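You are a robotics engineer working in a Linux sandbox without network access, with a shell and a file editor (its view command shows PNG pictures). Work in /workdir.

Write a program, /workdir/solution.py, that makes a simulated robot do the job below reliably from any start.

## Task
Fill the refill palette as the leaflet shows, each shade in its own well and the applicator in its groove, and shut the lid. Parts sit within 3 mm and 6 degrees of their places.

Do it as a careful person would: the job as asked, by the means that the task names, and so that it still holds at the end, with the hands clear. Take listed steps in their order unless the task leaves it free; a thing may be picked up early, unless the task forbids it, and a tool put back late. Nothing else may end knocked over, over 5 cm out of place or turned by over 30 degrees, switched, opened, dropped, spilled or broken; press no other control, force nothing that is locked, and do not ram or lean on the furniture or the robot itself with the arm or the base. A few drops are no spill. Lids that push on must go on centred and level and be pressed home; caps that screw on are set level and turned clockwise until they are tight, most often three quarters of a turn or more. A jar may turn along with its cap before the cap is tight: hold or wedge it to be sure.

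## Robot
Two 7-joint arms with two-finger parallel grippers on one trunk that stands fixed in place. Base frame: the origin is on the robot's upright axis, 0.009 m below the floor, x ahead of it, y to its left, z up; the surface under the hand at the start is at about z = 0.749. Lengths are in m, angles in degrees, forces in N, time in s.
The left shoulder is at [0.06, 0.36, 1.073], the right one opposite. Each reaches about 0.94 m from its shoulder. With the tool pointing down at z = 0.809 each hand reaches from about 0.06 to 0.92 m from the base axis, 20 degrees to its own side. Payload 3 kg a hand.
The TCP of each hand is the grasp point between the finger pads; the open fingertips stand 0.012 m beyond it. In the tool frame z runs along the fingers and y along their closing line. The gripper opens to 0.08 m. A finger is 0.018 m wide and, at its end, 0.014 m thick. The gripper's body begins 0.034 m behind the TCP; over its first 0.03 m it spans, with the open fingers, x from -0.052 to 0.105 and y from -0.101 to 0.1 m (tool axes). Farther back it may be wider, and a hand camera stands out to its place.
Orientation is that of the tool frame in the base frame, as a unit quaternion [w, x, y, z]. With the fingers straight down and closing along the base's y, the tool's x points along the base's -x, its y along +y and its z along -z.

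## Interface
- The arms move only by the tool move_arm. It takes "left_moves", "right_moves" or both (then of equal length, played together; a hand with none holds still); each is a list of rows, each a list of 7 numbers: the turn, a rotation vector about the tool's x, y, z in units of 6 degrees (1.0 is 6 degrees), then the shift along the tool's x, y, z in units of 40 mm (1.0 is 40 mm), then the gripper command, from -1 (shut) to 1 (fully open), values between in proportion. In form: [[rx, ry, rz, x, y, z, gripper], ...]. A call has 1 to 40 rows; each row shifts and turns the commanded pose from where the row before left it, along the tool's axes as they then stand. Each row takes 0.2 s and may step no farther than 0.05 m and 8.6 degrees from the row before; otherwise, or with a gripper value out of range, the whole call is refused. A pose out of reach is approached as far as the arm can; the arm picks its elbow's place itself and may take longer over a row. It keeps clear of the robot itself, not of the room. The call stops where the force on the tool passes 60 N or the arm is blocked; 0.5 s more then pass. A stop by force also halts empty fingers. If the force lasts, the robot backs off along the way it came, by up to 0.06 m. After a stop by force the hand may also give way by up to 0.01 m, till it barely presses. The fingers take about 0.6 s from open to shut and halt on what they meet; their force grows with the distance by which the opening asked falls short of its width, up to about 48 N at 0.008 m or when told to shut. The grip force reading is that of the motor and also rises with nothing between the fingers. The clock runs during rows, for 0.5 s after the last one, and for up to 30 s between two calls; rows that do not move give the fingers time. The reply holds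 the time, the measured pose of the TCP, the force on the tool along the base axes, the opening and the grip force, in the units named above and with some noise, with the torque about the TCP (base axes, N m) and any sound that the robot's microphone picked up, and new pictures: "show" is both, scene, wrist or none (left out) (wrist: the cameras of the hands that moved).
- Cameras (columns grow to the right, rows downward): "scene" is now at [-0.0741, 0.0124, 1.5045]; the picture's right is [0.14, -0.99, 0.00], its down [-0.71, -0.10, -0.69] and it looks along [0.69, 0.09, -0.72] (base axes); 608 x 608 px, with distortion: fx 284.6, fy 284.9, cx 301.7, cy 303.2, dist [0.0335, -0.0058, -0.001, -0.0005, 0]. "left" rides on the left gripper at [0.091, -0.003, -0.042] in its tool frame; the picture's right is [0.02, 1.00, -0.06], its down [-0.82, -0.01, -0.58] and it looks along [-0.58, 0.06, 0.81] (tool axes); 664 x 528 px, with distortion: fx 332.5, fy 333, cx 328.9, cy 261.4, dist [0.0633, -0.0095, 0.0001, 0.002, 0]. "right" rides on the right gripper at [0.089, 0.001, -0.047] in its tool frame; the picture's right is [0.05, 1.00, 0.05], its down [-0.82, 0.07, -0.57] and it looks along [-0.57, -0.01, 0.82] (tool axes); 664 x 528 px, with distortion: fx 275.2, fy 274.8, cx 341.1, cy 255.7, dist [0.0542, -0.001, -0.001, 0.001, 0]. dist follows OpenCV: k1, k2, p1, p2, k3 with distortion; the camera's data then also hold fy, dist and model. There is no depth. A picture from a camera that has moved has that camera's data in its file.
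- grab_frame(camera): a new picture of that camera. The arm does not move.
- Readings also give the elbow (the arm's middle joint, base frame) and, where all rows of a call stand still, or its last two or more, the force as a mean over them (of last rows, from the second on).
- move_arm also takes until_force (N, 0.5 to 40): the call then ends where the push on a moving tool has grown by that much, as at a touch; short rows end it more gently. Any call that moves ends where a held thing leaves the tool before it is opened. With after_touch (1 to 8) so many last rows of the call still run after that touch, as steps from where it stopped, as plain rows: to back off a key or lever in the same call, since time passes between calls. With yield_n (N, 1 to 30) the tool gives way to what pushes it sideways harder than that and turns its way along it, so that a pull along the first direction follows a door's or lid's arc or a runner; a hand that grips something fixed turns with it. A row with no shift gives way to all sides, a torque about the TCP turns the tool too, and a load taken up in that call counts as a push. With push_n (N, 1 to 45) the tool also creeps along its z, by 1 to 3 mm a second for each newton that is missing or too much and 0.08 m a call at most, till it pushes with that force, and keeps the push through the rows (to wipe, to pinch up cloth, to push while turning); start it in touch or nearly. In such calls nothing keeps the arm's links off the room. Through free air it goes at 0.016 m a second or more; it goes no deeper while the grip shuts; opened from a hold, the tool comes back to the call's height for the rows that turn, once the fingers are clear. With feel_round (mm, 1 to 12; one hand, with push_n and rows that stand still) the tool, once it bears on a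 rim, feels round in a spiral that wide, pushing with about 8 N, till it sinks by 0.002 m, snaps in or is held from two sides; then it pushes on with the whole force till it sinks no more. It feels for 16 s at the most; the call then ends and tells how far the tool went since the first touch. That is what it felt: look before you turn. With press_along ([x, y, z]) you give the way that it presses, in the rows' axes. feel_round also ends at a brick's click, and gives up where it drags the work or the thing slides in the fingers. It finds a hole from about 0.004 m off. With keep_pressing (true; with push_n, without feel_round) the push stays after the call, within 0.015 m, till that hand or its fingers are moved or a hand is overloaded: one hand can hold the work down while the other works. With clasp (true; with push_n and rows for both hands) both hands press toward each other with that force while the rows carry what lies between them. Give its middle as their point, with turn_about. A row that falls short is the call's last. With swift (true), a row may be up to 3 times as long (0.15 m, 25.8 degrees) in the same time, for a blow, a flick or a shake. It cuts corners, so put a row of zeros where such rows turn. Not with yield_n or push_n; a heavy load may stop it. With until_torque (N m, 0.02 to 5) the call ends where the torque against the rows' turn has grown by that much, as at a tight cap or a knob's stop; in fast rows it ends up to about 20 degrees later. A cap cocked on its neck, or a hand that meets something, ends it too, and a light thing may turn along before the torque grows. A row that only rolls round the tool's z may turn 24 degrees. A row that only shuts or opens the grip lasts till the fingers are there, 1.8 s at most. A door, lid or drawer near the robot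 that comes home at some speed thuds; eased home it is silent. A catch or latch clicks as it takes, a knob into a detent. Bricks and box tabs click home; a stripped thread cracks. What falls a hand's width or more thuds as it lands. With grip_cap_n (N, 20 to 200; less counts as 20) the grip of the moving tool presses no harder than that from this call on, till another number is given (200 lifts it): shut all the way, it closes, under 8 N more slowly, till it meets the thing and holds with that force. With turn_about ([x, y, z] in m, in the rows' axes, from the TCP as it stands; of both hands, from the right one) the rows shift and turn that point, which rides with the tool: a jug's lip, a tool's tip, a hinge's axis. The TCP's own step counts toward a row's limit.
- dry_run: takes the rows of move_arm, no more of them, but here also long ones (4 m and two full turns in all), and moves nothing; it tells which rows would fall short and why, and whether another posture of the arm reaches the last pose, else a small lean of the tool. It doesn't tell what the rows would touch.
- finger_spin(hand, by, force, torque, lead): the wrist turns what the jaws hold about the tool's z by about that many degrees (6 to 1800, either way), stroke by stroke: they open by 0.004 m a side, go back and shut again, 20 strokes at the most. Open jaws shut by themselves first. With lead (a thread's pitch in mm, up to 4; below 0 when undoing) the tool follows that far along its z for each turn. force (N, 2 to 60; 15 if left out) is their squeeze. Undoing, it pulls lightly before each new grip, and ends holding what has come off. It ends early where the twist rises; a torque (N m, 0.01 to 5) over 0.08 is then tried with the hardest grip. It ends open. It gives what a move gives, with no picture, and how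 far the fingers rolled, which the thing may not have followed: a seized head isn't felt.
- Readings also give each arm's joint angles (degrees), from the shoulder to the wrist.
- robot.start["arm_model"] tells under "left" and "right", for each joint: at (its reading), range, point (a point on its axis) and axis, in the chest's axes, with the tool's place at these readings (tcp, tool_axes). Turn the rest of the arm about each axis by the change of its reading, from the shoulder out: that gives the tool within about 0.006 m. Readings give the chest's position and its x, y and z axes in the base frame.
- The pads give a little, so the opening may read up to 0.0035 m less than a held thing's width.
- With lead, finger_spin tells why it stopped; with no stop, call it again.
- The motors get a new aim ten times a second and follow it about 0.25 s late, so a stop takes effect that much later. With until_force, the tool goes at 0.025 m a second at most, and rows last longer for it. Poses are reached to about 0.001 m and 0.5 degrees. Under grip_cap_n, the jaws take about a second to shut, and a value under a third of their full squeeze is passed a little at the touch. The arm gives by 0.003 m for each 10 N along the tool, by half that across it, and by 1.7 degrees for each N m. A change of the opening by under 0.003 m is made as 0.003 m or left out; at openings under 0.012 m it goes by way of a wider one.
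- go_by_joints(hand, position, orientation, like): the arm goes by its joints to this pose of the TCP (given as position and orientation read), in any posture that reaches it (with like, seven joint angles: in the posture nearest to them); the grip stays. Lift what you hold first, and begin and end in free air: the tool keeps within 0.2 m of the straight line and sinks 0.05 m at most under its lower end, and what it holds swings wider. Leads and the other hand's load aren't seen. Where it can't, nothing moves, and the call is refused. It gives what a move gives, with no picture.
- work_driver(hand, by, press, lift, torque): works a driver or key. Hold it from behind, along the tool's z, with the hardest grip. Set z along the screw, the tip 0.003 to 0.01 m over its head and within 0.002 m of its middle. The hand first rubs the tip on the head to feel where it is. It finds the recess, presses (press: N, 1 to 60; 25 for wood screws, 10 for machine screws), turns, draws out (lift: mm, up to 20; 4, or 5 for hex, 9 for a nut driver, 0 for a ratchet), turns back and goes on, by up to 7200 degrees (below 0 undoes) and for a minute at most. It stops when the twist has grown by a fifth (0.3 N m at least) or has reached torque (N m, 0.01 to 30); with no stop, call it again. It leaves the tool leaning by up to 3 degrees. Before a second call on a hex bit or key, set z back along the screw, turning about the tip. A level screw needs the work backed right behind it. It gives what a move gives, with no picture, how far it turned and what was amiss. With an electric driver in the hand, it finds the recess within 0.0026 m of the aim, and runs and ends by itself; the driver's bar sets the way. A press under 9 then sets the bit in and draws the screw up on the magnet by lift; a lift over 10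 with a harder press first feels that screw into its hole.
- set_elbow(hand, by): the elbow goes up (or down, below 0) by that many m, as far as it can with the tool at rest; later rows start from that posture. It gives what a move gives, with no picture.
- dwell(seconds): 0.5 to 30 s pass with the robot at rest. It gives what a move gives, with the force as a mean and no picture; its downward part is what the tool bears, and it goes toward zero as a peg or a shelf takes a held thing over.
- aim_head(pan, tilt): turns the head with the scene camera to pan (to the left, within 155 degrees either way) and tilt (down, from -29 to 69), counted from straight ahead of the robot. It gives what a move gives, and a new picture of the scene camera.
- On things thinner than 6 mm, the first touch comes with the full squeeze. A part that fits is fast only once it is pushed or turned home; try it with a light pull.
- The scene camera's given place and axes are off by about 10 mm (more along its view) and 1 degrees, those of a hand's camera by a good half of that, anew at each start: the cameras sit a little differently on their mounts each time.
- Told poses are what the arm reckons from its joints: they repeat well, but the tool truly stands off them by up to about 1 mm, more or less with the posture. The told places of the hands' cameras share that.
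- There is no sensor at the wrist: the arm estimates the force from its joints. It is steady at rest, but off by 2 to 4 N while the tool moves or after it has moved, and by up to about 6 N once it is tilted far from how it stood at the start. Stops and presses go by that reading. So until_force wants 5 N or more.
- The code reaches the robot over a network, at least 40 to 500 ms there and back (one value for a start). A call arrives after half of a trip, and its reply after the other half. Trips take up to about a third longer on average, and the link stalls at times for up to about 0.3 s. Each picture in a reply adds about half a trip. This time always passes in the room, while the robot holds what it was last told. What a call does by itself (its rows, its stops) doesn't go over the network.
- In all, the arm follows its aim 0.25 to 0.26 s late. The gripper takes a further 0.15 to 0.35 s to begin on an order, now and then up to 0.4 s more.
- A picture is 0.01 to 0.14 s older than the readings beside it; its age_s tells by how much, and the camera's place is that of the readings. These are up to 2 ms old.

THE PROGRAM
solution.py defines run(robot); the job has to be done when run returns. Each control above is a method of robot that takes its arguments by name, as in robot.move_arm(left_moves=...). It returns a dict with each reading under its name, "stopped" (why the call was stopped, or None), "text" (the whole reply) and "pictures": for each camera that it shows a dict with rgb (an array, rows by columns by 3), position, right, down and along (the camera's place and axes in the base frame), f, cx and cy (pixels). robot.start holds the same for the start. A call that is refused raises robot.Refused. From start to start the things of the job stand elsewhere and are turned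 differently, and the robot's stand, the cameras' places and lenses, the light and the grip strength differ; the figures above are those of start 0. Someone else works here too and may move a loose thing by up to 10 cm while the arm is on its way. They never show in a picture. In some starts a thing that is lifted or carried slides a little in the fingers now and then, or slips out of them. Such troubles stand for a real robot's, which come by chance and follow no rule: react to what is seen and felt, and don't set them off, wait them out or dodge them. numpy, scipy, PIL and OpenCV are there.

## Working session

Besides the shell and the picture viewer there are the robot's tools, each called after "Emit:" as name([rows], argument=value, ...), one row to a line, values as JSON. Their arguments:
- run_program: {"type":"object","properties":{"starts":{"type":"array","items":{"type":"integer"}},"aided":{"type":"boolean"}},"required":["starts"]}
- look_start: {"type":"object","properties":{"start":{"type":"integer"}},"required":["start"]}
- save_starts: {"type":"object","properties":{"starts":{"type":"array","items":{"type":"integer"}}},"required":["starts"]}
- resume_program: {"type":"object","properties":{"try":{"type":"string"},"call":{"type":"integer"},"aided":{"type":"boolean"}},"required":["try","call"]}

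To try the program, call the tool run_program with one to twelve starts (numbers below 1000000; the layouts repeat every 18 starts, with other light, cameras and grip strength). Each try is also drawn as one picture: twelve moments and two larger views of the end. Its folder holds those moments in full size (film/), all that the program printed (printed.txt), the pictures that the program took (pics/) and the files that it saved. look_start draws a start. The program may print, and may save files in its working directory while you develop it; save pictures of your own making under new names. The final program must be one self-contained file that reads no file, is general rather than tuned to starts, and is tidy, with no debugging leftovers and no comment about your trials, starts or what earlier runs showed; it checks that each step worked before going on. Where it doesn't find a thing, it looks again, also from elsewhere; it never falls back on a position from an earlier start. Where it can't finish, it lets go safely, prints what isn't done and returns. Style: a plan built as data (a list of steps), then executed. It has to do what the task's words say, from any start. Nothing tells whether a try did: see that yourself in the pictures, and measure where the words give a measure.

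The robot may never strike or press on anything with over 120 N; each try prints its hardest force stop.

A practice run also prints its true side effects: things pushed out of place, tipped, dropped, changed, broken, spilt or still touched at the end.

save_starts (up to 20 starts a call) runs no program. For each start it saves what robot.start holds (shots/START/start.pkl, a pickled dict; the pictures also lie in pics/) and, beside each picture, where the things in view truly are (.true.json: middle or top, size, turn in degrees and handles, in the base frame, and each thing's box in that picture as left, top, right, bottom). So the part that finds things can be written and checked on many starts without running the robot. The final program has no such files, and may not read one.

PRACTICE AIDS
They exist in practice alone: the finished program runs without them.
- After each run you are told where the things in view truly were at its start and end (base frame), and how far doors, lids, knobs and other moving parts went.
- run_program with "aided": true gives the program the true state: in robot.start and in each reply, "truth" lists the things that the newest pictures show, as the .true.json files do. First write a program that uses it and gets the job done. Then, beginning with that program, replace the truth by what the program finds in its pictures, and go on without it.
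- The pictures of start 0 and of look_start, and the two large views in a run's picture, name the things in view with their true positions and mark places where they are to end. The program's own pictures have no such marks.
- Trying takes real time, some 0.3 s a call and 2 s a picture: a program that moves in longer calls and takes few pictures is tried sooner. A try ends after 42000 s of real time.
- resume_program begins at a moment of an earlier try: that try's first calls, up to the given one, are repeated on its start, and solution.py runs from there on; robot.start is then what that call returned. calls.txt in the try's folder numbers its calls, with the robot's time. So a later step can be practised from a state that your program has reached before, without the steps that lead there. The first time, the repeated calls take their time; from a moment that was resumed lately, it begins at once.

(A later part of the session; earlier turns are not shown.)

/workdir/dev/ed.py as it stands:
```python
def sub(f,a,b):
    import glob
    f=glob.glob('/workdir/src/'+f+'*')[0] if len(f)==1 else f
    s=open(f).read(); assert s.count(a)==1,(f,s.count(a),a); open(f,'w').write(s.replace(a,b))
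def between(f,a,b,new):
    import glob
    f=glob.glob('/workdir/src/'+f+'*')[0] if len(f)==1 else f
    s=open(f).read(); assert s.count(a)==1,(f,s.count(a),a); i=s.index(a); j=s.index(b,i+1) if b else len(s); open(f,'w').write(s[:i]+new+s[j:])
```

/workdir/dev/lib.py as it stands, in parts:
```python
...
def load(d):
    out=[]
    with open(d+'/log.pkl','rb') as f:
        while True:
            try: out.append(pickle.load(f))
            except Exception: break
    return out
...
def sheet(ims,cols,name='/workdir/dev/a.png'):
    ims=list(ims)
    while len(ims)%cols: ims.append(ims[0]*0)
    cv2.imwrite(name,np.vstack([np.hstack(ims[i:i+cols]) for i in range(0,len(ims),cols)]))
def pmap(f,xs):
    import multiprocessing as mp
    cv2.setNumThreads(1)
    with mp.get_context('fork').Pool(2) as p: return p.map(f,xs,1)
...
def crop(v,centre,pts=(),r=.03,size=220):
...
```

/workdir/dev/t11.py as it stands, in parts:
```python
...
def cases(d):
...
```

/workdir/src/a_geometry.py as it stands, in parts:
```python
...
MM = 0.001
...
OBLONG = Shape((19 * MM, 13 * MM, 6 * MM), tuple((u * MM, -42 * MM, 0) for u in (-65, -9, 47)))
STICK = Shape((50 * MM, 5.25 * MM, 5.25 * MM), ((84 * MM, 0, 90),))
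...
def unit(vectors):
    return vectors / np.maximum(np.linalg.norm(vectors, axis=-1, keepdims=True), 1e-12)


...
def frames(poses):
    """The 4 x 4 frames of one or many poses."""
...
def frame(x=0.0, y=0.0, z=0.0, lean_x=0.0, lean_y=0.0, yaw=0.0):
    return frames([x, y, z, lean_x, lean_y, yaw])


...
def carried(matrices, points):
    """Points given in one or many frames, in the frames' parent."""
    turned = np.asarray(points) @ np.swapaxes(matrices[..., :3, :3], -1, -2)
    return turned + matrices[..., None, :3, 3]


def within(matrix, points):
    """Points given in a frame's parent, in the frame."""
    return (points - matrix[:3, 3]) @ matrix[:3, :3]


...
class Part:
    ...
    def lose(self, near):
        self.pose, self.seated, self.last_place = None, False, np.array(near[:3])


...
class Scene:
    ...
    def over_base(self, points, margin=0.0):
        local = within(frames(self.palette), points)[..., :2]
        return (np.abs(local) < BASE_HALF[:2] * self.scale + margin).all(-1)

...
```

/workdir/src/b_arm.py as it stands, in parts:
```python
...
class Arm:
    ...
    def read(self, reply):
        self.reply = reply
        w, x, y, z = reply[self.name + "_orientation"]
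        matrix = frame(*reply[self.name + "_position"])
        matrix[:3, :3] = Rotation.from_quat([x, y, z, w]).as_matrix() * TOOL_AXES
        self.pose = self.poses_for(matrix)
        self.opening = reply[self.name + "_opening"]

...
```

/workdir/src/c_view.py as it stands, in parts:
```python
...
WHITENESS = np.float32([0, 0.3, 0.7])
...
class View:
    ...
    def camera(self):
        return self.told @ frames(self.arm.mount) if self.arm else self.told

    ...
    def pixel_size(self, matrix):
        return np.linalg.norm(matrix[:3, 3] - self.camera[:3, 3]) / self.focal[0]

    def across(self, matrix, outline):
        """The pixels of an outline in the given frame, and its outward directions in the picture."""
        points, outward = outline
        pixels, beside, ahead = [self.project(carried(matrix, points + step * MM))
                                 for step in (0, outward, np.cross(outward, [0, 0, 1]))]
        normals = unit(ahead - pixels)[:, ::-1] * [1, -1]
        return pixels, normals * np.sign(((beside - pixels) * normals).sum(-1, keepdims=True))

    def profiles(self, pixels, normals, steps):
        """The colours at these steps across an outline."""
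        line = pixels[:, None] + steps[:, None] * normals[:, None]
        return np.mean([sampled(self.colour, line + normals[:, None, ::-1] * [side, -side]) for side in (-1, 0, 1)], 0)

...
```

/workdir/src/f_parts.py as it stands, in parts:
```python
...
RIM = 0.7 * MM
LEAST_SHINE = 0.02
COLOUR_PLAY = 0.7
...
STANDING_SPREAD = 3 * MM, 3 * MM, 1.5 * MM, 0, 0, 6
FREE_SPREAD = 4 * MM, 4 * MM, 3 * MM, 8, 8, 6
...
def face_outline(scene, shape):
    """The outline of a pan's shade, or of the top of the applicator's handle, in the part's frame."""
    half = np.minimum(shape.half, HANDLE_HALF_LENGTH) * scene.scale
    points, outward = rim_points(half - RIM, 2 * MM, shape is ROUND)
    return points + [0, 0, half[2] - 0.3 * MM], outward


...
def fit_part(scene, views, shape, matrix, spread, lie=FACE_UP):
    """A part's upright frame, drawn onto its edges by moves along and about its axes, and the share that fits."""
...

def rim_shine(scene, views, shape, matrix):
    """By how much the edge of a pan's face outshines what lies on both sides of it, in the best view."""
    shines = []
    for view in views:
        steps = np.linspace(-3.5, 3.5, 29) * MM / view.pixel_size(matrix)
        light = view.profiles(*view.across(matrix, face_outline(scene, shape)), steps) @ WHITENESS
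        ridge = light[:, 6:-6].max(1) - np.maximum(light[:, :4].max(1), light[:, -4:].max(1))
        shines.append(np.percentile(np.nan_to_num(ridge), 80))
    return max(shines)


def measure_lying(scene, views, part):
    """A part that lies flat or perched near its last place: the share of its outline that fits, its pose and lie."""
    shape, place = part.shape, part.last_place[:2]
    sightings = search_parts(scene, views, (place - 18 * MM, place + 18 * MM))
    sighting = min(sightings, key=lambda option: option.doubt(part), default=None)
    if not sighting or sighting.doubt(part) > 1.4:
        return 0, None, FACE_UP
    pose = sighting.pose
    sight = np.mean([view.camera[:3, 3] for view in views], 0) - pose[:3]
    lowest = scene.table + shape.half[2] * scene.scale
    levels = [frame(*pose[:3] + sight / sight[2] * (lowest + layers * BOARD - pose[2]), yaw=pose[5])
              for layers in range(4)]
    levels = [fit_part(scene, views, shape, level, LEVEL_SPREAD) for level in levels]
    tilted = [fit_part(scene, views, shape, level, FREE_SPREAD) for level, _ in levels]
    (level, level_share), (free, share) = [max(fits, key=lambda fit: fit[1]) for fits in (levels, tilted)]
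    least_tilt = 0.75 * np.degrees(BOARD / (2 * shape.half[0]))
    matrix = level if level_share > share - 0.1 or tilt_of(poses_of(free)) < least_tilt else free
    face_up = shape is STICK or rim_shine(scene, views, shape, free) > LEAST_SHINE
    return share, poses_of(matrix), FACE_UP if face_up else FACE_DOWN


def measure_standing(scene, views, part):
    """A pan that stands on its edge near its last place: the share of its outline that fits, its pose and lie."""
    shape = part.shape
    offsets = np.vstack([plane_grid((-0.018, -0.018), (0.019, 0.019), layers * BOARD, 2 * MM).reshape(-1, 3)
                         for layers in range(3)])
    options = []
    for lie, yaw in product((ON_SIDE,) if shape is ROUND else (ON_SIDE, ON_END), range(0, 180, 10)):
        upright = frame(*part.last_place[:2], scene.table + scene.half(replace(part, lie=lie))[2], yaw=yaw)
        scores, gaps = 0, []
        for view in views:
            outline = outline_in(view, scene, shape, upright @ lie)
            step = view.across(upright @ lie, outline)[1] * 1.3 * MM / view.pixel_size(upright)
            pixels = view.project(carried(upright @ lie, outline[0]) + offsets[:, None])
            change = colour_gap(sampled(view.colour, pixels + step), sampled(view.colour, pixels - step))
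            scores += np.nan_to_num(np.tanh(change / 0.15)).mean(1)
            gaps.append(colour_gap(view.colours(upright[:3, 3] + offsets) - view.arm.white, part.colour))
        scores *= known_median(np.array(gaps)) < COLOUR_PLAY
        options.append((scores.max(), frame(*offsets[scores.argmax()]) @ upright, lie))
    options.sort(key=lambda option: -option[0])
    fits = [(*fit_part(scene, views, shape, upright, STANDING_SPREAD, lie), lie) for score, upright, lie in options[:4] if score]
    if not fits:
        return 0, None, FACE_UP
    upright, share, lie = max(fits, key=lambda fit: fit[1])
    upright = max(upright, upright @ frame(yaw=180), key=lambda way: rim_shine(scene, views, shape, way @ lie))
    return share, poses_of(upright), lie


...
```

```bash
cd /workdir && sed -n 95,256p src/a_geometry.py
```

```text
def carried(matrices, points):
    """Points given in one or many frames, in the frames' parent."""
    turned = np.asarray(points) @ np.swapaxes(matrices[..., :3, :3], -1, -2)
    return turned + matrices[..., None, :3, 3]


def within(matrix, points):
    """Points given in a frame's parent, in the frame."""
    return (points - matrix[:3, 3]) @ matrix[:3, :3]


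def raised(poses, by):
    result = np.array(poses, float)
    result[..., 2] += by
    return result


def tilt_of(poses):
    return np.linalg.norm(poses[..., 3:5], axis=-1)


def stepped(waypoints, shift, turn):
    """Poses along the waypoints, the first left out, at most so far apart."""
    result = []
    for start, end in zip(waypoints, waypoints[1:]):
        change = np.asarray(end) - start
        need = max(np.linalg.norm(change[:3]) / shift, (tilt_of(change) + abs(change[5])) / turn)
        count = max(1, int(np.ceil(need)))
        result += [start + change * (i + 1) / count for i in range(count)]
    return np.array(result)


def box_surface(low, high, spacing):
    """Points on the faces of a box."""
    axes = [np.linspace(a, b, int(np.ceil((b - a) / spacing)) + 1) for a, b in zip(low, high)]
    grid = np.stack(np.meshgrid(*axes), -1).reshape(-1, 3)
    return grid[(np.isclose(grid, low) | np.isclose(grid, high)).any(1)]


@dataclass
class Solid:
    """A box, or a cylinder about its z."""
    matrix: np.ndarray
    half: np.ndarray
    cylinder: bool = False

    def distance(self, points):
        local = np.abs(within(self.matrix, points))
        if self.cylinder:
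            local[..., 0], local[..., 1] = np.hypot(local[..., 0], local[..., 1]), 0
        beyond = local - self.half
        return np.linalg.norm(np.maximum(beyond, 0), axis=-1) + np.minimum(beyond.max(-1), 0)


# ---------------------------------------------------------------- what is on the table

# How a pan can lie: its own frame within an upright one. Standing, its face looks along +y.
FACE_UP, FACE_DOWN, ON_SIDE = frame(), frame(lean_x=180), frame(lean_x=-90)
ON_END = ON_SIDE @ frame(yaw=90)


@dataclass(eq=False)
class Part:
    """A refill or the applicator, with the pose of its upright frame; that is None while it is not known."""
    name: str
    shape: Shape
    seat: tuple
    pose: np.ndarray = None
    colour: np.ndarray = None
    seated: bool = False
    lie: np.ndarray = field(default_factory=lambda: FACE_UP)
    last_place: np.ndarray = None
    failed_grips: list = field(default_factory=list)

    def __str__(self):
        return self.name

    @property
    def standing(self):
        return self.lie is ON_SIDE or self.lie is ON_END

    def lose(self, near):
        self.pose, self.seated, self.last_place = None, False, np.array(near[:3])


@dataclass
class Scene:
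    """The palette (pose of its top, scale, lid angle), the leaflet and the parts."""
    palette: np.ndarray
    scale: float
    height_felt: bool = False
    lid: float = None
    leaflet: np.ndarray = None
    leaflet_scale: float = 1.0
    parts: list = field(default_factory=list)
    free_spots: list = field(default_factory=list)

    @property
    def table(self):
        return self.palette[2] - 2 * BASE_HALF[2] * self.scale

    def half(self, part):
        return np.abs(part.lie[:3, :3] @ part.shape.half) * self.scale

    def seat_frame(self, part):
        u, v, yaw = part.seat
        height = part.shape.half[2] - WELL_DEPTH
        return frames(self.palette) @ frame(*np.array([u, v, height]) * self.scale, yaw=yaw)

    def lid_frame(self, angle):
        """On the hinge, with the lid along -y and its outer face toward +z."""
        return frames(self.palette) @ frame(y=HINGE * self.scale, lean_x=-angle)

    def base_solid(self):
        half = BASE_HALF * self.scale
        return Solid(frames(self.palette) @ frame(z=-half[2]), half)

    def lid_solids(self, angle):
        if angle is None:
            return [solid for any_angle in range(0, 150, 10) for solid in self.lid_solids(any_angle)]
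        solids = []
        for width, length in (BASE_HALF[0], LID_LENGTH), (TAB_HALF_WIDTH, LID_LENGTH + TAB_LENGTH):
            half = np.array([width, length / 2, LID_HEIGHT / 2]) * self.scale
            solids.append(Solid(self.lid_frame(angle) @ frame(0, -half[1], half[2]), half))
        return solids

    def leaflet_solids(self):
        """The leaflet's face with the stand behind it."""
        if self.leaflet is None:
            return []
        half = np.append(LEAFLET_HALF * self.leaflet_scale, 80 * MM)
        return [Solid(self.leaflet @ frame(z=-half[2]), half)]

    def part_solid(self, part):
        matrix = self.seat_frame(part) if part.seated else frames(part.pose)
        return Solid(matrix, self.half(part), part.shape is ROUND and not part.standing)

    def over_base(self, points, margin=0.0):
        local = within(frames(self.palette), points)[..., :2]
        return (np.abs(local) < BASE_HALF[:2] * self.scale + margin).all(-1)

    def part_solids(self, but=None):
        return [self.part_solid(part) for part in self.parts
                if part is not but and part.pose is not None]

    def obstacles(self, but=None):
        tall = self.lid_solids(self.lid) + self.leaflet_solids()
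        return [Solid(solid.matrix, solid.half + 2 * MM) for solid in tall] + self.part_solids(but)


def gap_to(solids, points, limit=30 * MM):
    """For each set of points, its least distance to the solids, up to the limit."""
    gaps = np.full(points.shape[:-1], limit)
    for solid in solids:
        extent = np.abs(solid.matrix[:3, :3]) @ solid.half + limit
        near = np.abs(points[..., 2] - solid.matrix[2, 3]) < extent[2]
        near[near] = (np.abs(points[near] - solid.matrix[:3, 3]) < extent).all(-1)
        gaps[near] = np.minimum(gaps[near], solid.distance(points[near]))
    return gaps.min(-1)
```

```bash
cd /workdir && cat dev/lib.py dev/t11.py dev/ed.py && ls runs | tail -20 && ls dev
```

```text
import sys,glob,pickle,os
exec(''.join(open(f).read()+'\n' for f in sorted(glob.glob('/workdir/src/*.py'))+['/workdir/dev/hooks.py']),globals())
def load(d):
    out=[]
    with open(d+'/log.pkl','rb') as f:
        while True:
            try: out.append(pickle.load(f))
            except Exception: break
    return out
class Fake:
    Refused=RuntimeError
    def __init__(s,start): s.start=start
def merged(log):
    truth={}
    for _,_,r,_ in log:
        new={}
        for x in r.get('truth',[]): new.setdefault('rect' if x['name'].endswith(' refill') and x['name']!='eyeshadow refill' else x['name'],[]).append(x)
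        for key,v in new.items():
            if len(v)>len(truth.get(key,[])): truth[key]=v
    return sum(truth.values(),[])
if os.path.exists('/workdir/dev/a.png'): os.remove('/workdir/dev/a.png')
def views_of(d):
    """arms, list of (tag, View, truth) ; views are made with the mounts in data/cal.pkl if cal"""
    L=load(d); A={n:Arm(Fake(L[0][2]),n) for n in('left','right')}; return L,A
def make_views(L,A,pred=lambda t:True):
    out=[]
    for name,k,r,tag in L:
        if 'left_position' in r:
            for a in A.values(): a.read(r)
        if name=='grab_frame' and pred(tag):
            v=View(r['pictures'][k['camera']],A.get(k['camera'])); v.rgb=r['pictures'][k['camera']]['rgb']; v.tag=tag; v.truth=r.get('truth'); v.hand=A[k['camera']].pose if k['camera'] in A else None; out.append(v)
    return out
def draw(v,pts,col=(0,255,255),im=None):
    im=v.rgb[...,::-1].copy() if im is None else im
    for q in v.project(pts).reshape(-1,2):
        if np.isfinite(q).all(): cv2.circle(im,tuple(int(round(x)) for x in q),0,col,-1)
    return im
def sheet(ims,cols,name='/workdir/dev/a.png'):
    ims=list(ims)
    while len(ims)%cols: ims.append(ims[0]*0)
    cv2.imwrite(name,np.vstack([np.hstack(ims[i:i+cols]) for i in range(0,len(ims),cols)]))
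def pmap(f,xs):
    import multiprocessing as mp
    cv2.setNumThreads(1)
    with mp.get_context('fork').Pool(2) as p: return p.map(f,xs,1)
def setup(i,pred=lambda t:True):
    L,A=views_of(f'data/c{i}'); ts=true_scene(merged(L)); p,s,m=pickle.load(open('/workdir/data/cal.pkl','rb'))[i]
    for n in A: A[n].mount=m[n]
    ts.palette,ts.scale=p,s
    return ts,A,make_views(L,A,pred)
import warnings; warnings.simplefilter('ignore')
def setup2(i):
    ts,A,V=setup(i); R=pickle.load(open('/workdir/data/col.pkl','rb'))[i]
    for p,d in zip(ts.parts,R[0]): p.colour=real_colour(d)
    for a in A.values(): a.white=np.median([palette_white(ts,v) for v in V if v.tag=='calib' and v.arm is a],0)
    return ts,A,V
def rundir(p): return sorted(glob.glob('/workdir/runs/'+p+'*'))[-1]
def states(d):
    out=[]
    with open(d+'/state.pkl','rb') as f:
        while True:
            try: out.append(pickle.load(f))
            except Exception: break
    return out
def restore(L,S,n):
    """job as it was at the begin of the step that holds call n; arms as at call n"""
    st=[s for s in S if s['n']<n][-1]; job=Job(Fake(L[0][2])); vars(job).update(st['job'])
    import copy; st=copy.deepcopy(st)
    if st['scene']:
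        job.scene=Scene(**{k:v for k,v in st['scene'].items() if k in Scene.__dataclass_fields__})
        job.scene.parts=[Part(shape=sh,**{k:v for k,v in p.items() if k in Part.__dataclass_fields__}) for p,sh in zip(st['parts'],[ROUND]*8+[OBLONG]*3+[STICK])]
        for p in job.scene.parts: p.lie=[l for l in(FACE_UP,FACE_DOWN,ON_SIDE,ON_END) if np.allclose(l,p.lie)][0]
    for a,d in zip(job.arms,st['arms']): vars(a).update(d)
    read_at(L,job,n); job.step=st['step']
    return job
def read_at(L,job,n):
    r=[x[2] for x in L[:n+1] if 'left_position' in x[2]][-1]
    for a in job.arms: a.read(r)
def view_at(L,job,n):
    read_at(L,job,n); cam,p=list(L[n][2]['pictures'].items())[0]
    a={'left':job.arms[0],'right':job.arms[1]}.get(cam); v=View(p,a); v.rgb=p['rgb']; v.truth=L[n][2].get('truth'); v.hand=a and a.pose; v.n=n; return v
def looks(L,a,b): return [n for n in range(a,min(b+1,len(L))) if L[n][0]=='grab_frame']
def crop(v,centre,pts=(),r=.03,size=220):
    c=v.project(np.array([centre]))[0]; k=size/(2*r*v.focal[0]/np.linalg.norm(centre-v.camera[:3,3]))
    if not np.isfinite(c).all(): return np.zeros((size,size,3),np.uint8)
    M=np.array([[k,0,size/2-k*c[0]],[0,k,size/2-k*c[1]]]); im=cv2.warpAffine(v.rgb[...,::-1],M,(size,size),flags=cv2.INTER_CUBIC)
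    im=np.clip(im*(230/max(np.percentile(im,99.5),60)),0,255).astype(np.uint8)
    for P,col in zip(pts,[(0,255,0),(0,0,255),(255,255,0)]):
        for q in (v.project(P) if P.shape[-1]==3 else P):
            if np.isfinite(q).all(): cv2.circle(im,tuple(np.rint(M@[*q,1]).astype(int)),0,col,-1)
    cv2.putText(im,str(getattr(v,'n','')),(2,10),0,.35,(0,255,255))
    return im
exec(open('/workdir/dev/lib.py').read())
if os.environ.get('X'): exec(open(os.environ['X']).read())
_mp=measure_part; SH=[]
def measure_part(*a): r=_mp(*a); SH.append(r[0]); return r
def cases(d):
    L=load(d); S=states(d)
    for l in open(d+'/trace.txt'):
        w=l[1:].replace('[',' ').replace(']',' ').split()
        if w[1]!='measure': continue
        n=int(w[0]); job=restore(L,S,n); V=[view_at(L,job,m) for m in looks(L,0,n)[-3:]]; sc=job.scene
        ts=true_scene(V[-1].truth) if thing(V[-1].truth,'refill palette') else None
        T=[x for x in V[-1].truth if x['name'].endswith(' refill') or x['name']=='applicator']
        x=min(T,key=lambda x:np.linalg.norm(np.array(x['centre'][:2])-np.array(w[2:4],float)/1e3))
        p=[p for p in sc.parts if job.step.endswith(p.name)]
        if not p: continue
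        p=p[0]; true=np.array([*x['centre'],0,0,x['yaw']+90*(p.shape is STICK)])
        if sc.over_base(true[:3]): track_palette(sc,V)
        yield n,job,p,V,true,x['tilt']
def one(d):
    out=[]; rng=np.random.default_rng(0)
    for n,job,p,V,true,tilt in cases(d):
        p.pose=true+np.r_[rng.normal(0,.002,3),0,0,0]
        try: job.locate(p,V)
        except Setback as e: out.append((d,n,p.name,None,str(e))); continue
        e=np.r_[(p.pose-true)[:3]*1e3,0 if p.shape is ROUND else wrapped(p.pose[5]-true[5],180),tilt_of(p.pose)-tilt]
        out.append((d,n,p.name,e,(tilt,bool(job.scene.over_base(true[:3])),'' if p.lie is FACE_UP else 'down' if p.lie is FACE_DOWN else 'standing',round(float(SH[-1]),2))))
    return out
if __name__=='__main__':
    R=sum(pmap(one,sum([sorted(glob.glob('runs/'+a+'*')) for a in sys.argv[1:]],[])),[])
    for d,n,name,e,i in R:
        if e is None or (np.abs(e)>[2.5,2.5,1.8,3,4]).any() or i[2] or i[3]<.7: print(d[5:],n,name,None if e is None else e.round(1),i)
    E=np.array([r[3] for r in R if r[3] is not None]); print(len(R),'rms',np.sqrt((E**2).mean(0)).round(2),'share',np.percentile([r[4][3] for r in R if r[3] is not None],[5,25,50]))
def sub(f,a,b):
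    import glob
    f=glob.glob('/workdir/src/'+f+'*')[0] if len(f)==1 else f
    s=open(f).read(); assert s.count(a)==1,(f,s.count(a),a); open(f,'w').write(s.replace(a,b))
def between(f,a,b,new):
    import glob
    f=glob.glob('/workdir/src/'+f+'*')[0] if len(f)==1 else f
    s=open(f).read(); assert s.count(a)==1,(f,s.count(a),a); i=s.index(a); j=s.index(b,i+1) if b else len(s); open(f,'w').write(s[:i]+new+s[j:])
011_start13
011_start14
011_start15
011_start16
011_start17
012_start8
013_start6
014_start6
015_start0
015_start1
015_start2
015_start3
016_start0
016_start2
016_start4
016_start5
018_start7
018_start9
019_start10
019_start6
b.png
base.py
calls.py
e1.py
e2.py
e3.py
e4.py
e5.py
e6.py
e6_lidpart.txt
ed.py
hooks.py
inject1.py
inject2.py
lib.py
mont.py
pics.py
place.py
q.py
slides.py
sum.py
survey.py
survey2.py
sv.png
sv0.png
sv1.png
sv2.png
t1.py
t10.py
t11.py
t12.py
t13.py
t14.py
t15.py
t2.py
t3.py
t4.py
t5.py
t6.py
t7.py
t8.py
t9.py
trace.py
vis0.py
x1.py
x2.py
```

```bash
cd /workdir && sed -n 1,112p src/c_view.py
```

```text
# ---------------------------------------------------------------- pictures

WHITENESS = np.float32([0, 0.3, 0.7])
COLOUR_AXES = np.array([[0.2, 0.2, 0.2], [1, -1, 0], [0.5, 0.5, -1]]).T


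def colour_gap(first, second):
    """How far colours are apart; hue counts for more than brightness."""
    return np.linalg.norm((first - second) @ COLOUR_AXES, axis=-1)


def blurred(image, sigma):
    """A Gaussian blur that leaves unknown pixels out."""
    known = np.isfinite(image)
    total = cv2.GaussianBlur(np.where(known, image, 0).astype(np.float32), (0, 0), sigma)
    weight = cv2.GaussianBlur(known.astype(np.float32), (0, 0), sigma)
    return np.where(known, total / np.maximum(weight, 1e-6), np.float32(np.nan))


def sampled(image, pixels):
    """An image's values at these pixels; NaN outside of it."""
    flat = np.nan_to_num(pixels.reshape(-1, 2), nan=-9).astype(np.float32)
    rows = np.pad(flat, ((0, 1024 - len(flat) % 1024), (0, 0))).reshape(-1, 1024, 2)
    values = cv2.remap(image, rows, None, cv2.INTER_LINEAR, borderValue=(np.nan,) * 4)
    return values.reshape(-1, *image.shape[2:])[:len(flat)].reshape(*pixels.shape[:-1], *image.shape[2:])


def known_median(values, axis=0):
    """The median of the values that are not NaN; NaN without any."""
    return np.ma.filled(np.ma.median(np.ma.masked_invalid(values), axis), np.nan)


def plane_grid(low, high, height, step):
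    """Points on a level plane; x runs along the columns and y along the rows."""
    x, y = np.meshgrid(np.arange(low[0], high[0], step), np.arange(low[1], high[1], step))
    return np.stack([x, y, np.full_like(x, height)], -1)


def camera_frame(picture):
    axes = np.array([picture["right"], picture["down"], picture["along"]]).T
    matrix = frame(*picture["position"])
    matrix[:3, :3] = Rotation.from_matrix(axes).as_matrix()
    return matrix


class View:
    """A picture with its camera. Colours are logarithms, and NaN where the fingers are."""

    def __init__(self, picture, arm=None):
        self.arm = arm
        self.focal = np.array([picture["f"], picture.get("fy", picture["f"])])
        self.centre = np.array([picture["cx"], picture["cy"]])
        self.distortion = picture.get("dist", np.zeros(5))
        self.told = camera_frame(picture)
        self.colour = np.log(cv2.GaussianBlur(np.float32(picture["rgb"]), (0, 0), 0.7) + 10)
        if arm:
            hidden = np.zeros(self.colour.shape[:2], np.uint8)
            for piece in arm.finger_pieces(arm.opening):
                corners = self.project(carried(frames(arm.pose), piece), limit=50)
                cv2.fillConvexPoly(hidden, cv2.convexHull(corners.astype(np.int32)), 1)
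            self.colour[cv2.dilate(hidden, np.ones((7, 7), np.uint8)) > 0] = np.nan
        self.light = self.colour @ WHITENESS

    @property
    def camera(self):
        return self.told @ frames(self.arm.mount) if self.arm else self.told

    def project(self, points, camera=None, limit=4):
        """The pixels of points; NaN for those far out of view."""
        local = within(self.camera if camera is None else camera, points)
        depth = np.maximum(local[..., 2], 1e-6)
        x, y = local[..., 0] / depth, local[..., 1] / depth
        k1, k2, p1, p2, k3 = self.distortion
        square = x * x + y * y
        r2 = np.where(square < limit, np.minimum(square, 4), np.nan)
        gain = 1 + r2 * (k1 + r2 * (k2 + r2 * k3)) + 2 * (p1 * y + p2 * x)
        return np.stack([x * gain + p2 * r2, y * gain + p1 * r2], -1) * self.focal + self.centre

    def colours(self, points):
        return sampled(self.colour, self.project(points))

    def pixel_size(self, matrix):
        return np.linalg.norm(matrix[:3, 3] - self.camera[:3, 3]) / self.focal[0]

    def across(self, matrix, outline):
        """The pixels of an outline in the given frame, and its outward directions in the picture."""
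        points, outward = outline
        pixels, beside, ahead = [self.project(carried(matrix, points + step * MM))
                                 for step in (0, outward, np.cross(outward, [0, 0, 1]))]
        normals = unit(ahead - pixels)[:, ::-1] * [1, -1]
        return pixels, normals * np.sign(((beside - pixels) * normals).sum(-1, keepdims=True))

    def profiles(self, pixels, normals, steps):
        """The colours at these steps across an outline."""
        line = pixels[:, None] + steps[:, None] * normals[:, None]
        return np.mean([sampled(self.colour, line + normals[:, None, ::-1] * [side, -side]) for side in (-1, 0, 1)], 0)

    def find_edges(self, matrix, outline, reach, measure):
        """Near an outline in the given frame, the pixels where a measure of the colour across it peaks."""
        points, pixel_size = outline[0], self.pixel_size(matrix)
        pixels, normals = self.across(matrix, outline)
        reach = np.ceil(np.clip(reach / pixel_size, 2, 12))
        steps = np.arange(-reach - 2, reach + 2.1, 0.25)
        profiles = self.profiles(pixels, normals, steps)
        steps, seen = steps[8:-8], np.isfinite(profiles).all((1, 2))
        strength = np.nan_to_num(measure(profiles)) * np.exp(-0.5 * (steps / reach) ** 2)
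        offsets = steps[strength.argmax(1)]
        found = seen & (strength.max(1) > 0.025) & (np.abs(offsets) < reach)
        pixels += offsets[:, None] * normals
        return Edges(self, points[found], pixels[found], normals[found] * min(1, 2 * pixel_size / MM), seen.sum())
```

```bash
cd /workdir && cat > dev/t16.py <<'EOF'
exec(open('/workdir/dev/t11.py').read().split("def one(d)")[0])
def one(d):
    out=[]
    for n,job,p,V,true,tilt in cases(d):
        if p.shape is STICK or 10<tilt<170: continue
        sc=job.scene
        m,share=fit_part(sc,V,p.shape,frames(true),FREE_SPREAD)
        prof=[]
        for v in V:
            steps=np.linspace(-3.5,3.5,29)*MM/v.pixel_size(m)
            prof.append(v.profiles(*v.across(m,face_outline(sc,p.shape)),steps)-v.arm.white)
        out.append(dict(d=d,n=n,name=p.name,tilt=tilt,share=share,prof=prof,col=p.colour,seat=bool(sc.over_base(true[:3])),shine=rim_shine(sc,V,p.shape,m),crops=[crop(v,m[:3,3],r=.03 if p.shape is OBLONG else .02,size=160) for v in V]))
    return out
R=sum(pmap(one,sum([sorted(glob.glob('runs/'+a+'*')) for a in sys.argv[1:]],[])),[])
pickle.dump(R,open('data/shine.pkl','wb'))
print(len(R))
for r in R:
    if r['tilt']>90 or r['shine']<.2: print(r['d'][5:],r['n'],r['name'],round(r['tilt']),round(r['share'],2),round(r['shine'],2),r['seat'],(r['col']@WHITENESS).round(2))
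EOF
time python dev/t16.py 015 016 018 019
```

```text
187
015_start3 250 eyeshadow 2 0 1.0 0.08 False -0.26
015_start3 319 oblong refill 1 0 0.85 0.2 False -0.03
016_start0 271 eyeshadow 5 0 0.85 0.07 True -0.3
016_start0 489 oblong refill 3 0 0.95 0.16 False 0.07
016_start0 515 oblong refill 3 0 1.0 0.18 True 0.07
016_start2 372 oblong refill 3 0 0.79 0.02 True 0.16
016_start4 386 oblong refill 3 0 0.93 0.05 False -0.04
016_start5 287 eyeshadow 8 0 1.0 0.12 False -0.37
016_start5 386 oblong refill 3 0 0.91 0.15 True -0.05
018_start7 524 oblong refill 1 0 0.8 0.12 False -0.24
018_start9 497 oblong refill 3 0 0.93 0.02 False -0.28
018_start9 518 oblong refill 3 10 0.99 0.06 True -0.28
019_start10 110 eyeshadow 6 180 0.9 0.01 False -0.52
019_start10 194 eyeshadow 4 180 0.99 0.02 False -1.18
019_start10 287 eyeshadow 7 180 0.83 -0.0 False -1.01
019_start10 297 oblong refill 1 0 0.96 0.18 False -0.27
019_start10 333 oblong refill 1 0 0.89 0.15 False -0.27
019_start10 367 oblong refill 1 0 0.9 0.1 False -0.27
019_start10 438 oblong refill 2 180 0.99 0.07 False -1.08
019_start6 203 eyeshadow 4 180 0.9 0.01 False -1.2
019_start6 252 eyeshadow 3 180 0.94 0.03 False -0.48
019_start6 304 oblong refill 1 180 0.99 0.05 False -1.04
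019_start6 320 oblong refill 3 0 0.86 0.15 False -0.17
019_start6 360 oblong refill 3 180 0.93 0.01 False -0.17
real	0m20.605s
user	0m36.444s
sys	0m1.760s
```

```bash
cd /workdir && cat > dev/x1.py <<'EOF'
exec(open('/workdir/dev/lib.py').read())
R=pickle.load(open('data/shine.pkl','rb'))
sel=[('015_start3',250),('016_start0',271),('016_start2',372),('018_start9',497),('019_start6',320),('019_start6',360),('019_start10',110),('019_start10',438),('019_start6',252),('016_start4',386)]
ims=[]
for d,n in sel:
    r=[r for r in R if r['d'].endswith(d) and r['n']==n][0]
    for c in r['crops']:
        c=c.copy(); cv2.putText(c,f"{r['tilt']:.0f} {r['shine']:.2f}",(2,155),0,.4,(0,255,0)); ims.append(c)
sheet(ims,6)
EOF
python dev/x1.py
```

```text
(no output)
```

View /workdir/dev/a.png

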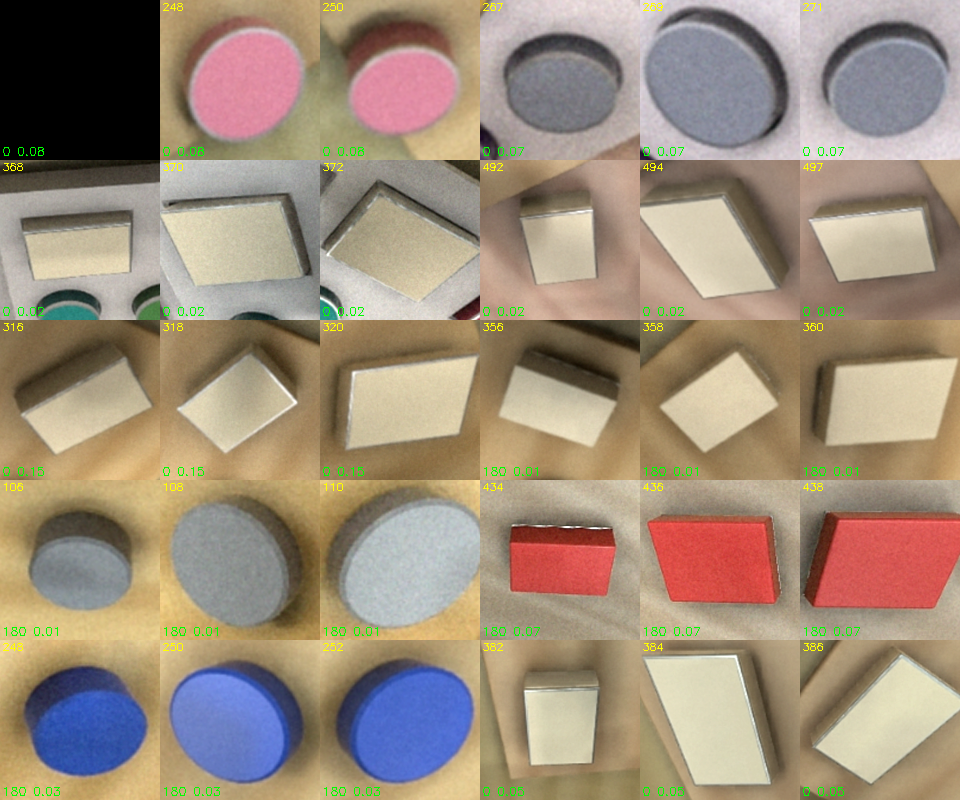

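```bash
cd /workdir && sed -i 's/prof=prof,col/prof=prof,near=[(unit(within(m,v.camera[:3,3])-face_outline(sc,p.shape)[0])*face_outline(sc,p.shape)[1]).sum(1) for v in V],col/' dev/t16.py && python dev/t16.py 015 016 018 019 >/dev/null && cat > dev/x1.py <<'EOF'
exec(open('/workdir/dev/lib.py').read())
R=pickle.load(open('data/shine.pkl','rb'))
def feat(r,pc,nearmin,kind):
    out=[]
    for P,near in zip(r['prof'],r['near']):
        ok=np.isfinite(P).all((1,2))&(near>nearmin)
        if ok.sum()<6: continue
        P=P[ok]; face=np.median(P[:,:4],(0,1)); ch=face-face.mean()
        if kind=='w': w=WHITENESS
        elif kind=='c': w=-ch/max(np.linalg.norm(ch),.05)
        elif kind=='m': w=-ch/max(np.linalg.norm(ch),.15)+np.ones(3)/3*.3
        elif kind=='n': w=np.eye(3)[face.argmin()]
        L=P@w
        ridge=L[:,8:-8].max(1)-np.maximum(L[:,:5].max(1),L[:,-5:].max(1))
        out.append(np.percentile(ridge,pc))
    return out
for kind in 'wcmn':
  for pc,nm in (50,.15),(80,.15),(80,-1),(50,-1):
    for agg in (max,np.mean):
        f=np.array([agg(feat(r,pc,nm,kind) or [np.nan]) for r in R]); dn=np.array([r['tilt']>90 for r in R])
        print(kind,pc,nm,agg.__name__,'down',np.sort(f[dn])[-3:].round(3),'up',np.sort(f[~dn])[:6].round(3),(f[~dn]<=f[dn].max()).sum())
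EOF
python dev/x1.py
```

```text
w 50 0.15 max down [-0.003  0.058  0.072] up [0.011 0.012 0.015 0.022 0.031 0.055] 8
w 50 0.15 mean down [-0.022 -0.008  0.011] up [-0.035 -0.017 -0.003  0.006  0.007  0.007] 7
w 80 0.15 max down [0.019 0.077 0.114] up [0.044 0.053 0.081 0.096 0.104 0.126] 5
w 80 0.15 mean down [0.004 0.01  0.026] up [0.022 0.031 0.033 0.035 0.042 0.043] 1
w 80 -1 max down [0.025 0.051 0.067] up [0.019 0.023 0.044 0.063 0.068 0.07 ] 4
w 80 -1 mean down [0.004 0.009 0.019] up [0.009 0.016 0.023 0.024 0.032 0.037] 2
w 50 -1 max down [-0.013 -0.001  0.006] up [-0.03  -0.02  -0.017 -0.006  0.005  0.007] 5
w 50 -1 mean down [-0.017 -0.007 -0.004] up [-0.051 -0.026 -0.023 -0.023 -0.021 -0.02 ] 10
c 50 0.15 max down [0.003 0.059 0.061] up [-0.253 -0.131 -0.107 -0.103 -0.08  -0.078] 45
c 50 0.15 mean down [-0.022 -0.01   0.   ] up [-0.328 -0.218 -0.164 -0.153 -0.141 -0.139] 40
c 80 0.15 max down [0.071 0.075 0.076] up [-0.131 -0.076 -0.043 -0.032 -0.03  -0.03 ] 32
c 80 0.15 mean down [0.003 0.005 0.017] up [-0.19  -0.12  -0.109 -0.104 -0.1   -0.092] 32
c 80 -1 max down [0.003 0.054 0.057] up [-0.053 -0.048 -0.046 -0.037 -0.036 -0.035] 45
c 80 -1 mean down [0.001 0.002 0.019] up [-0.071 -0.062 -0.058 -0.058 -0.047 -0.045] 45
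c 50 -1 max down [-0.008 -0.    -0.   ] up [-0.154 -0.109 -0.103 -0.102 -0.099 -0.098] 67
c 50 -1 mean down [-0.012 -0.007 -0.001] up [-0.166 -0.156 -0.146 -0.137 -0.13  -0.13 ] 83
m 50 0.15 max down [0.001 0.066 0.075] up [0.025 0.026 0.035 0.049 0.06  0.069] 7
m 50 0.15 mean down [-0.007 -0.006  0.009] up [0.013 0.014 0.022 0.023 0.026 0.031] 0
m 80 0.15 max down [0.07  0.084 0.099] up [0.042 0.065 0.081 0.103 0.109 0.119] 3
m 80 0.15 mean down [0.004 0.016 0.022] up [0.031 0.037 0.039 0.057 0.06  0.063] 0
m 80 -1 max down [0.004 0.063 0.064] up [0.019 0.027 0.031 0.038 0.049 0.052] 7
m 80 -1 mean down [-0.002  0.002  0.021] up [-0.01  -0.001  0.011  0.014  0.019  0.023] 5
m 50 -1 max down [-0.008 -0.004  0.   ] up [-0.078 -0.07  -0.069 -0.061 -0.048 -0.041] 28
m 50 -1 mean down [-0.012 -0.009 -0.003] up [-0.133 -0.099 -0.091 -0.083 -0.081 -0.08 ] 43
n 50 0.15 max down [-0.005  0.073  0.079] up [0.017 0.026 0.038 0.041 0.042 0.085] 5
n 50 0.15 mean down [-0.024 -0.017  0.017] up [-0.026 -0.001  0.     0.014  0.016  0.019] 5
n 80 0.15 max down [0.044 0.097 0.117] up [0.042 0.088 0.119 0.12  0.121 0.162] 2
n 80 0.15 mean down [0.007 0.009 0.031] up [0.023 0.052 0.054 0.058 0.063 0.082] 1
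n 80 -1 max down [0.008 0.067 0.07 ] up [0.022 0.024 0.055 0.084 0.091 0.093] 3
n 80 -1 mean down [-0.01   0.003  0.025] up [0.006 0.018 0.032 0.045 0.045 0.065] 2
n 50 -1 max down [-0.016 -0.015 -0.001] up [-0.036 -0.032 -0.031 -0.03  -0.019 -0.018] 8
n 50 -1 mean down [-0.036 -0.021 -0.008] up [-0.068 -0.061 -0.053 -0.045 -0.034 -0.031] 13
```

```bash
cd /workdir && cat >> dev/x1.py <<'EOF'
print('---')
for kind,pc in ('m',80),('n',80),('w',80),('n',65):
  for agg in (np.mean,np.median,max):
    f=np.array([agg(feat(r,pc,.15,kind) or [np.nan]) for r in R]); dn=np.array([r['tilt']>90 for r in R])
    dark=np.array([max(-r['col'].min(),.2) for r in R])
    g=f/dark
    print(kind,pc,agg.__name__,'down',np.sort(g[dn])[-3:].round(3),'up',np.sort(g[~dn])[:7].round(3))
EOF
python dev/x1.py | sed -n '/---/,$p'
```

```text
---
m 80 mean down [0.003 0.012 0.019] up [0.076 0.087 0.098 0.111 0.114 0.115 0.121]
m 80 median down [-0.002  0.003  0.003] up [0.065 0.073 0.089 0.106 0.106 0.112 0.113]
m 80 max down [0.055 0.074 0.082] up [0.093 0.124 0.127 0.129 0.135 0.14  0.141]
n 80 mean down [0.005 0.007 0.027] up [0.066 0.182 0.258 0.261 0.262 0.27  0.285]
n 80 median down [-0.003  0.007  0.013] up [-0.022  0.03   0.064  0.077  0.078  0.159  0.16 ]
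n 80 max down [0.036 0.086 0.097] up [0.121 0.253 0.355 0.453 0.458 0.481 0.487]
w 80 mean down [0.003 0.008 0.023] up [0.035 0.063 0.09  0.116 0.125 0.135 0.136]
w 80 median down [-0.002  0.008  0.012] up [-0.025 -0.001  0.001  0.006  0.012  0.032  0.05 ]
w 80 max down [0.025 0.069 0.094] up [0.11  0.126 0.152 0.199 0.225 0.31  0.311]
n 65 mean down [-0.013 -0.     0.019] up [-0.055  0.053  0.09   0.121  0.123  0.185  0.208]
n 65 median down [-0.006  0.003  0.007] up [-0.09  -0.005  0.04   0.047  0.049  0.084  0.09 ]
n 65 max down [0.012 0.074 0.082] up [0.1   0.207 0.219 0.297 0.309 0.325 0.375]
```

```bash
cd /workdir && cat > dev/e1.py <<'EOF'
exec(open('/workdir/dev/ed.py').read())
sub('f','LEAST_SHINE = 0.02','LEAST_SHINE = 0.045')
between('f','def rim_shine(','def measure_lying(','''def rim_shine(scene, views, part, matrix):
    """How far the near edge of one end of a pan outshines its shade; only the face has a metal rim."""
    points, outward = face_outline(scene, part.shape)
    channel, shines = part.colour.argmin(), []
    for view in views:
        sight = unit(within(matrix, view.camera[:3, 3]) - points)
        steps = np.linspace(-3.5, 3.5, 29) * MM / view.pixel_size(matrix)
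        light = view.profiles(*view.across(matrix, (points, outward)), steps)[..., channel]
        ridge = light[:, 8:-8].max(1) - np.maximum(light[:, :5].max(1), light[:, -5:].max(1))
        ridge = ridge[np.isfinite(ridge) & ((sight * outward).sum(1) > 0.15) & (sight[:, 2] > 0.15)]
        if len(ridge) > 5:
            shines.append(np.percentile(ridge, 80))
    return np.mean(shines) / max(-part.colour[channel], 0.2) if shines else LEAST_SHINE


''')
sub('f','rim_shine(scene, views, shape, free) > LEAST_SHINE','rim_shine(scene, views, part, free) >= LEAST_SHINE')
sub('f','rim_shine(scene, views, shape, way @ lie))','rim_shine(scene, views, part, way @ lie))')
sub('f','''    fits = [(*fit_part(scene, views, shape, upright, STANDING_SPREAD, lie), lie) for score, upright, lie in options[:4] if score]
''','''    fits = [(*fit_part(scene, views, shape, upright, STANDING_SPREAD, lie), lie)
            for score, upright, lie in options[:4] if score]
''')
EOF
python dev/e1.py && cat > dev/t17.py <<'EOF'
exec(open('/workdir/dev/t11.py').read().split("def one(d)")[0])
def one(d):
    out=[]
    for n,job,p,V,true,tilt in cases(d):
        if p.shape is STICK or not 30<tilt<150: continue
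        sc=job.scene; p.lose(true); share,pose,lie=measure_standing(sc,V,p)
        if pose is None: print(d,n,'none'); continue
        m=frames(pose); s=[rim_shine(sc,V,p,w@lie) for w in (m,m@frame(yaw=180))]
        print(d[5:],n,p.name,round(share,2),np.round(s,3))
        out+=[crop(v,m[:3,3],[carried(m@lie,face_outline(sc,p.shape)[0][::4]*[1,1,1.6])],r=.03 if p.shape is OBLONG else .022,size=160) for v in V]
    return out
sheet(sum(pmap(one,sum([sorted(glob.glob('runs/'+a+'*')) for a in sys.argv[1:]],[])),[])[:36],6)
EOF
python dev/t17.py 018 019
```

```text
018_start9 280 eyeshadow 4 0.97 [0.609 0.03 ]
018_start9 290 eyeshadow 4 0.95 [0.687 0.045]
019_start6 96 eyeshadow 5 0.91 [ 0.045 -0.095]
019_start6 136 eyeshadow 2 0.94 [0.062 0.045]
019_start6 184 eyeshadow 4 0.97 [ 0.045 -0.012]
019_start6 233 eyeshadow 3 0.97 [ 0.045 -0.009]
019_start6 285 oblong refill 1 0.86 [0.045 0.035]
019_start6 341 oblong refill 3 0.9 [0.048 0.045]
019_start10 91 eyeshadow 6 0.92 [ 0.045 -0.142]
019_start10 142 eyeshadow 4 0.96 [ 0.045 -0.056]
019_start10 160 eyeshadow 4 0.84 [ 0.045 -0.042]
019_start10 176 eyeshadow 4 0.92 [ 0.739 -0.184]
019_start10 222 eyeshadow 2 0.95 [0.12  0.045]
019_start10 270 eyeshadow 7 0.84 [ 0.045 -0.011]
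019_start10 421 oblong refill 2 0.96 [0.059 0.045]
```

View /workdir/dev/a.png

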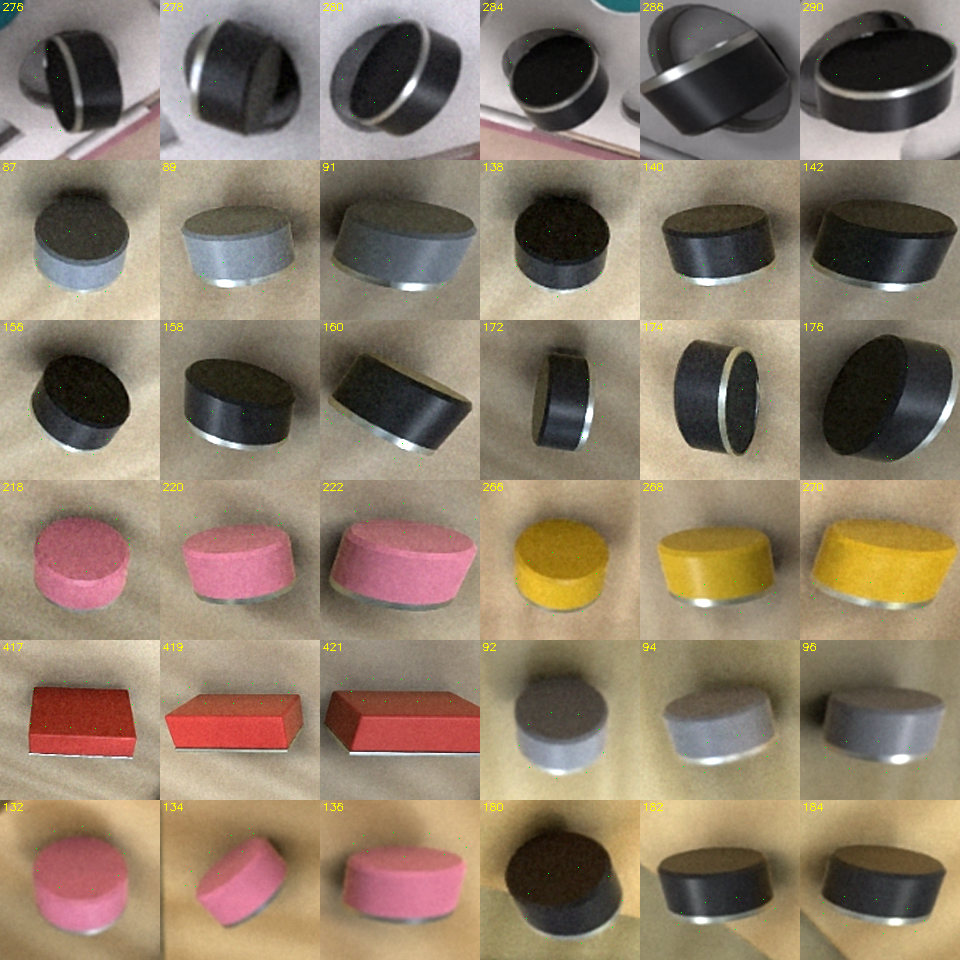

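```bash
cd /workdir && cat dev/inject2.py; grep -v "^\[.*\] \(travel\|track\)" runs/019_start10/trace.txt | awk -F'[][ ]+' '$2>=290 && $2<=420' | cut -c1-170 | head -50; cat runs/019_start10/printed.txt | cut -c1-150 | tail -15
```

```text
# turn every pan face down on purpose, and photograph it
def _flip(job,part):
    global rim_shine
    o=rim_shine; rim_shine=lambda *a:-o(*a)
    try:
        part.lie=FACE_DOWN if not part.standing else part.lie
        while part.lie is not FACE_UP: job.set_aside(part)
    finally: rim_shine=o
    _flipped.add(part.name)
    arm=job.nearest_arm(part.pose); job.locate(part,job.look_at_part(arm,part,arm.pose[5])); _top(job,part)
def _top(job,part):
    arm=job.nearest_arm(part.pose); job.robot.tag='top '+part.name
    job.look_at(arm,carried(frames(part.pose), rim_points(job.scene.half(part), 20 * MM)[0]),[(arm.pose[5],0,0,.14)])
_flipped=set(); _mp=make_plan; _tries=Counter()
def make_plan(job):
    sc=job.scene
    if not sc or any(p.pose is None for p in sc.parts): return _mp(job)
    P=sorted(sc.parts[:8],key=lambda p:np.ptp(p.colour)-p.colour.mean()/2); P=[p for p in P[:3]+P[-1:]+sc.parts[8:11] if p.name not in _flipped and _tries[p.name]<3]
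    if P: _tries[P[0].name]+=1
    return [Step(_top,(p,)) for p in P[:1]]+[Step(_flip,(p,)) for p in P[:1]]
  291 STEP  flip oblong refill 1 cpu 70
! 297 measure [ 790.1 -137.8    6.4    0.     0.    -4.6] 0.96 down 0.18 [ 1.1  0.2  0.9 -0.6  0. ]
  300 shift oblong refill 1 0.19 0.93 0.24
  306 took right 15.51 [27.9 -2.3 85.4] -0.85
  310 touch  flip oblong refill 1 [ 0.6 -0.8  6.1]
! 318 measure [ 689.3 -153.9    6.1    0.     0.     4.3] 0.97 down 0.44 [ 0.3 -1.9  0.5 -5.7  0. ]
! 321 shift oblong refill 1 4.38 0.98 0.19
! 321 FAILED  flip oblong refill 1
  321 STEP let go cpu 75
  321 STEP find parts cpu 75
  325 STEP  top oblong refill 1 cpu 76
  327 STEP  flip oblong refill 1 cpu 76
! 333 measure [ 690.3 -152.3    6.8    0.     0.    10.3] 0.89 down 0.13 [ 1.3 -0.3  1.3  0.3  0. ]
  336 shift oblong refill 1 0.74 0.98 0.19
  342 took right 15.94 [ 27.6   5.  100.3] -0.85
  346 touch  flip oblong refill 1 [ 0.7 -0.3  6.7]
! 354 measure [ 683.  -158.7    5.7    0.     0.   102. ] 0.48 down 0.06 0.02 0.01 [-5.  -7.7  0.2 90.   0. ]
! 354 FAILED  flip oblong refill 1
  354 STEP let go cpu 81
  354 STEP find parts cpu 81
  358 STEP  top oblong refill 1 cpu 82
  360 STEP  flip oblong refill 1 cpu 82
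! 367 measure [ 689.2 -151.1    6.6    0.     0.    12.1] 0.90 down 0.10 [ 1.2 -0.1  1.1  0.1  0. ]
  373 shift oblong refill 1 0.50 0.96 0.20
  377 took right 17.07 [ 27.4   5.9 102.1] -0.85
  381 touch  flip oblong refill 1 [-0.1 -0.2  5.8]
! 389 measure [ 683.9 -155.6    5.8    0.     0.    99.1] 0.55 down 0.15 0.06 0.01 [ -6.1  -6.6   0.3 -89.9   0. ]
! 389 FAILED  flip oblong refill 1
  389 STEP let go cpu 88
  389 STEP find parts cpu 88
  393 STEP  top oblong refill 2 cpu 90
  397 STEP  flip oblong refill 2 cpu 90
! 403 measure [560.  104.3   6.4   0.    0.   43.5] 0.99 down 1.34 [1.  0.3 0.9 0.5 0. ]
  406 shift oblong refill 2 0.46 0.98 0.31
  411 took left 17.19 [-20.3 -19.3 -46.5] -0.85
 flip eyeshadow 4: it is no longer where it was
 flip eyeshadow 4: it is no longer where it was
 flip oblong refill 1: it is no longer where it was
 flip oblong refill 1: oblong refill 1 is no longer where it was
 flip oblong refill 1: oblong refill 1 is no longer where it was
 flip oblong refill 3: there is no room to take it
 flip oblong refill 3: there is no room to take it
 flip oblong refill 3: there is no room to take it
Not done: the lid is not shut; not seated: eyeshadow 1, eyeshadow 2, eyeshadow 3, eyeshadow 4, eyeshadow 5, eyeshadow 6, eyeshadow 7, eyeshadow 8, obl
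```

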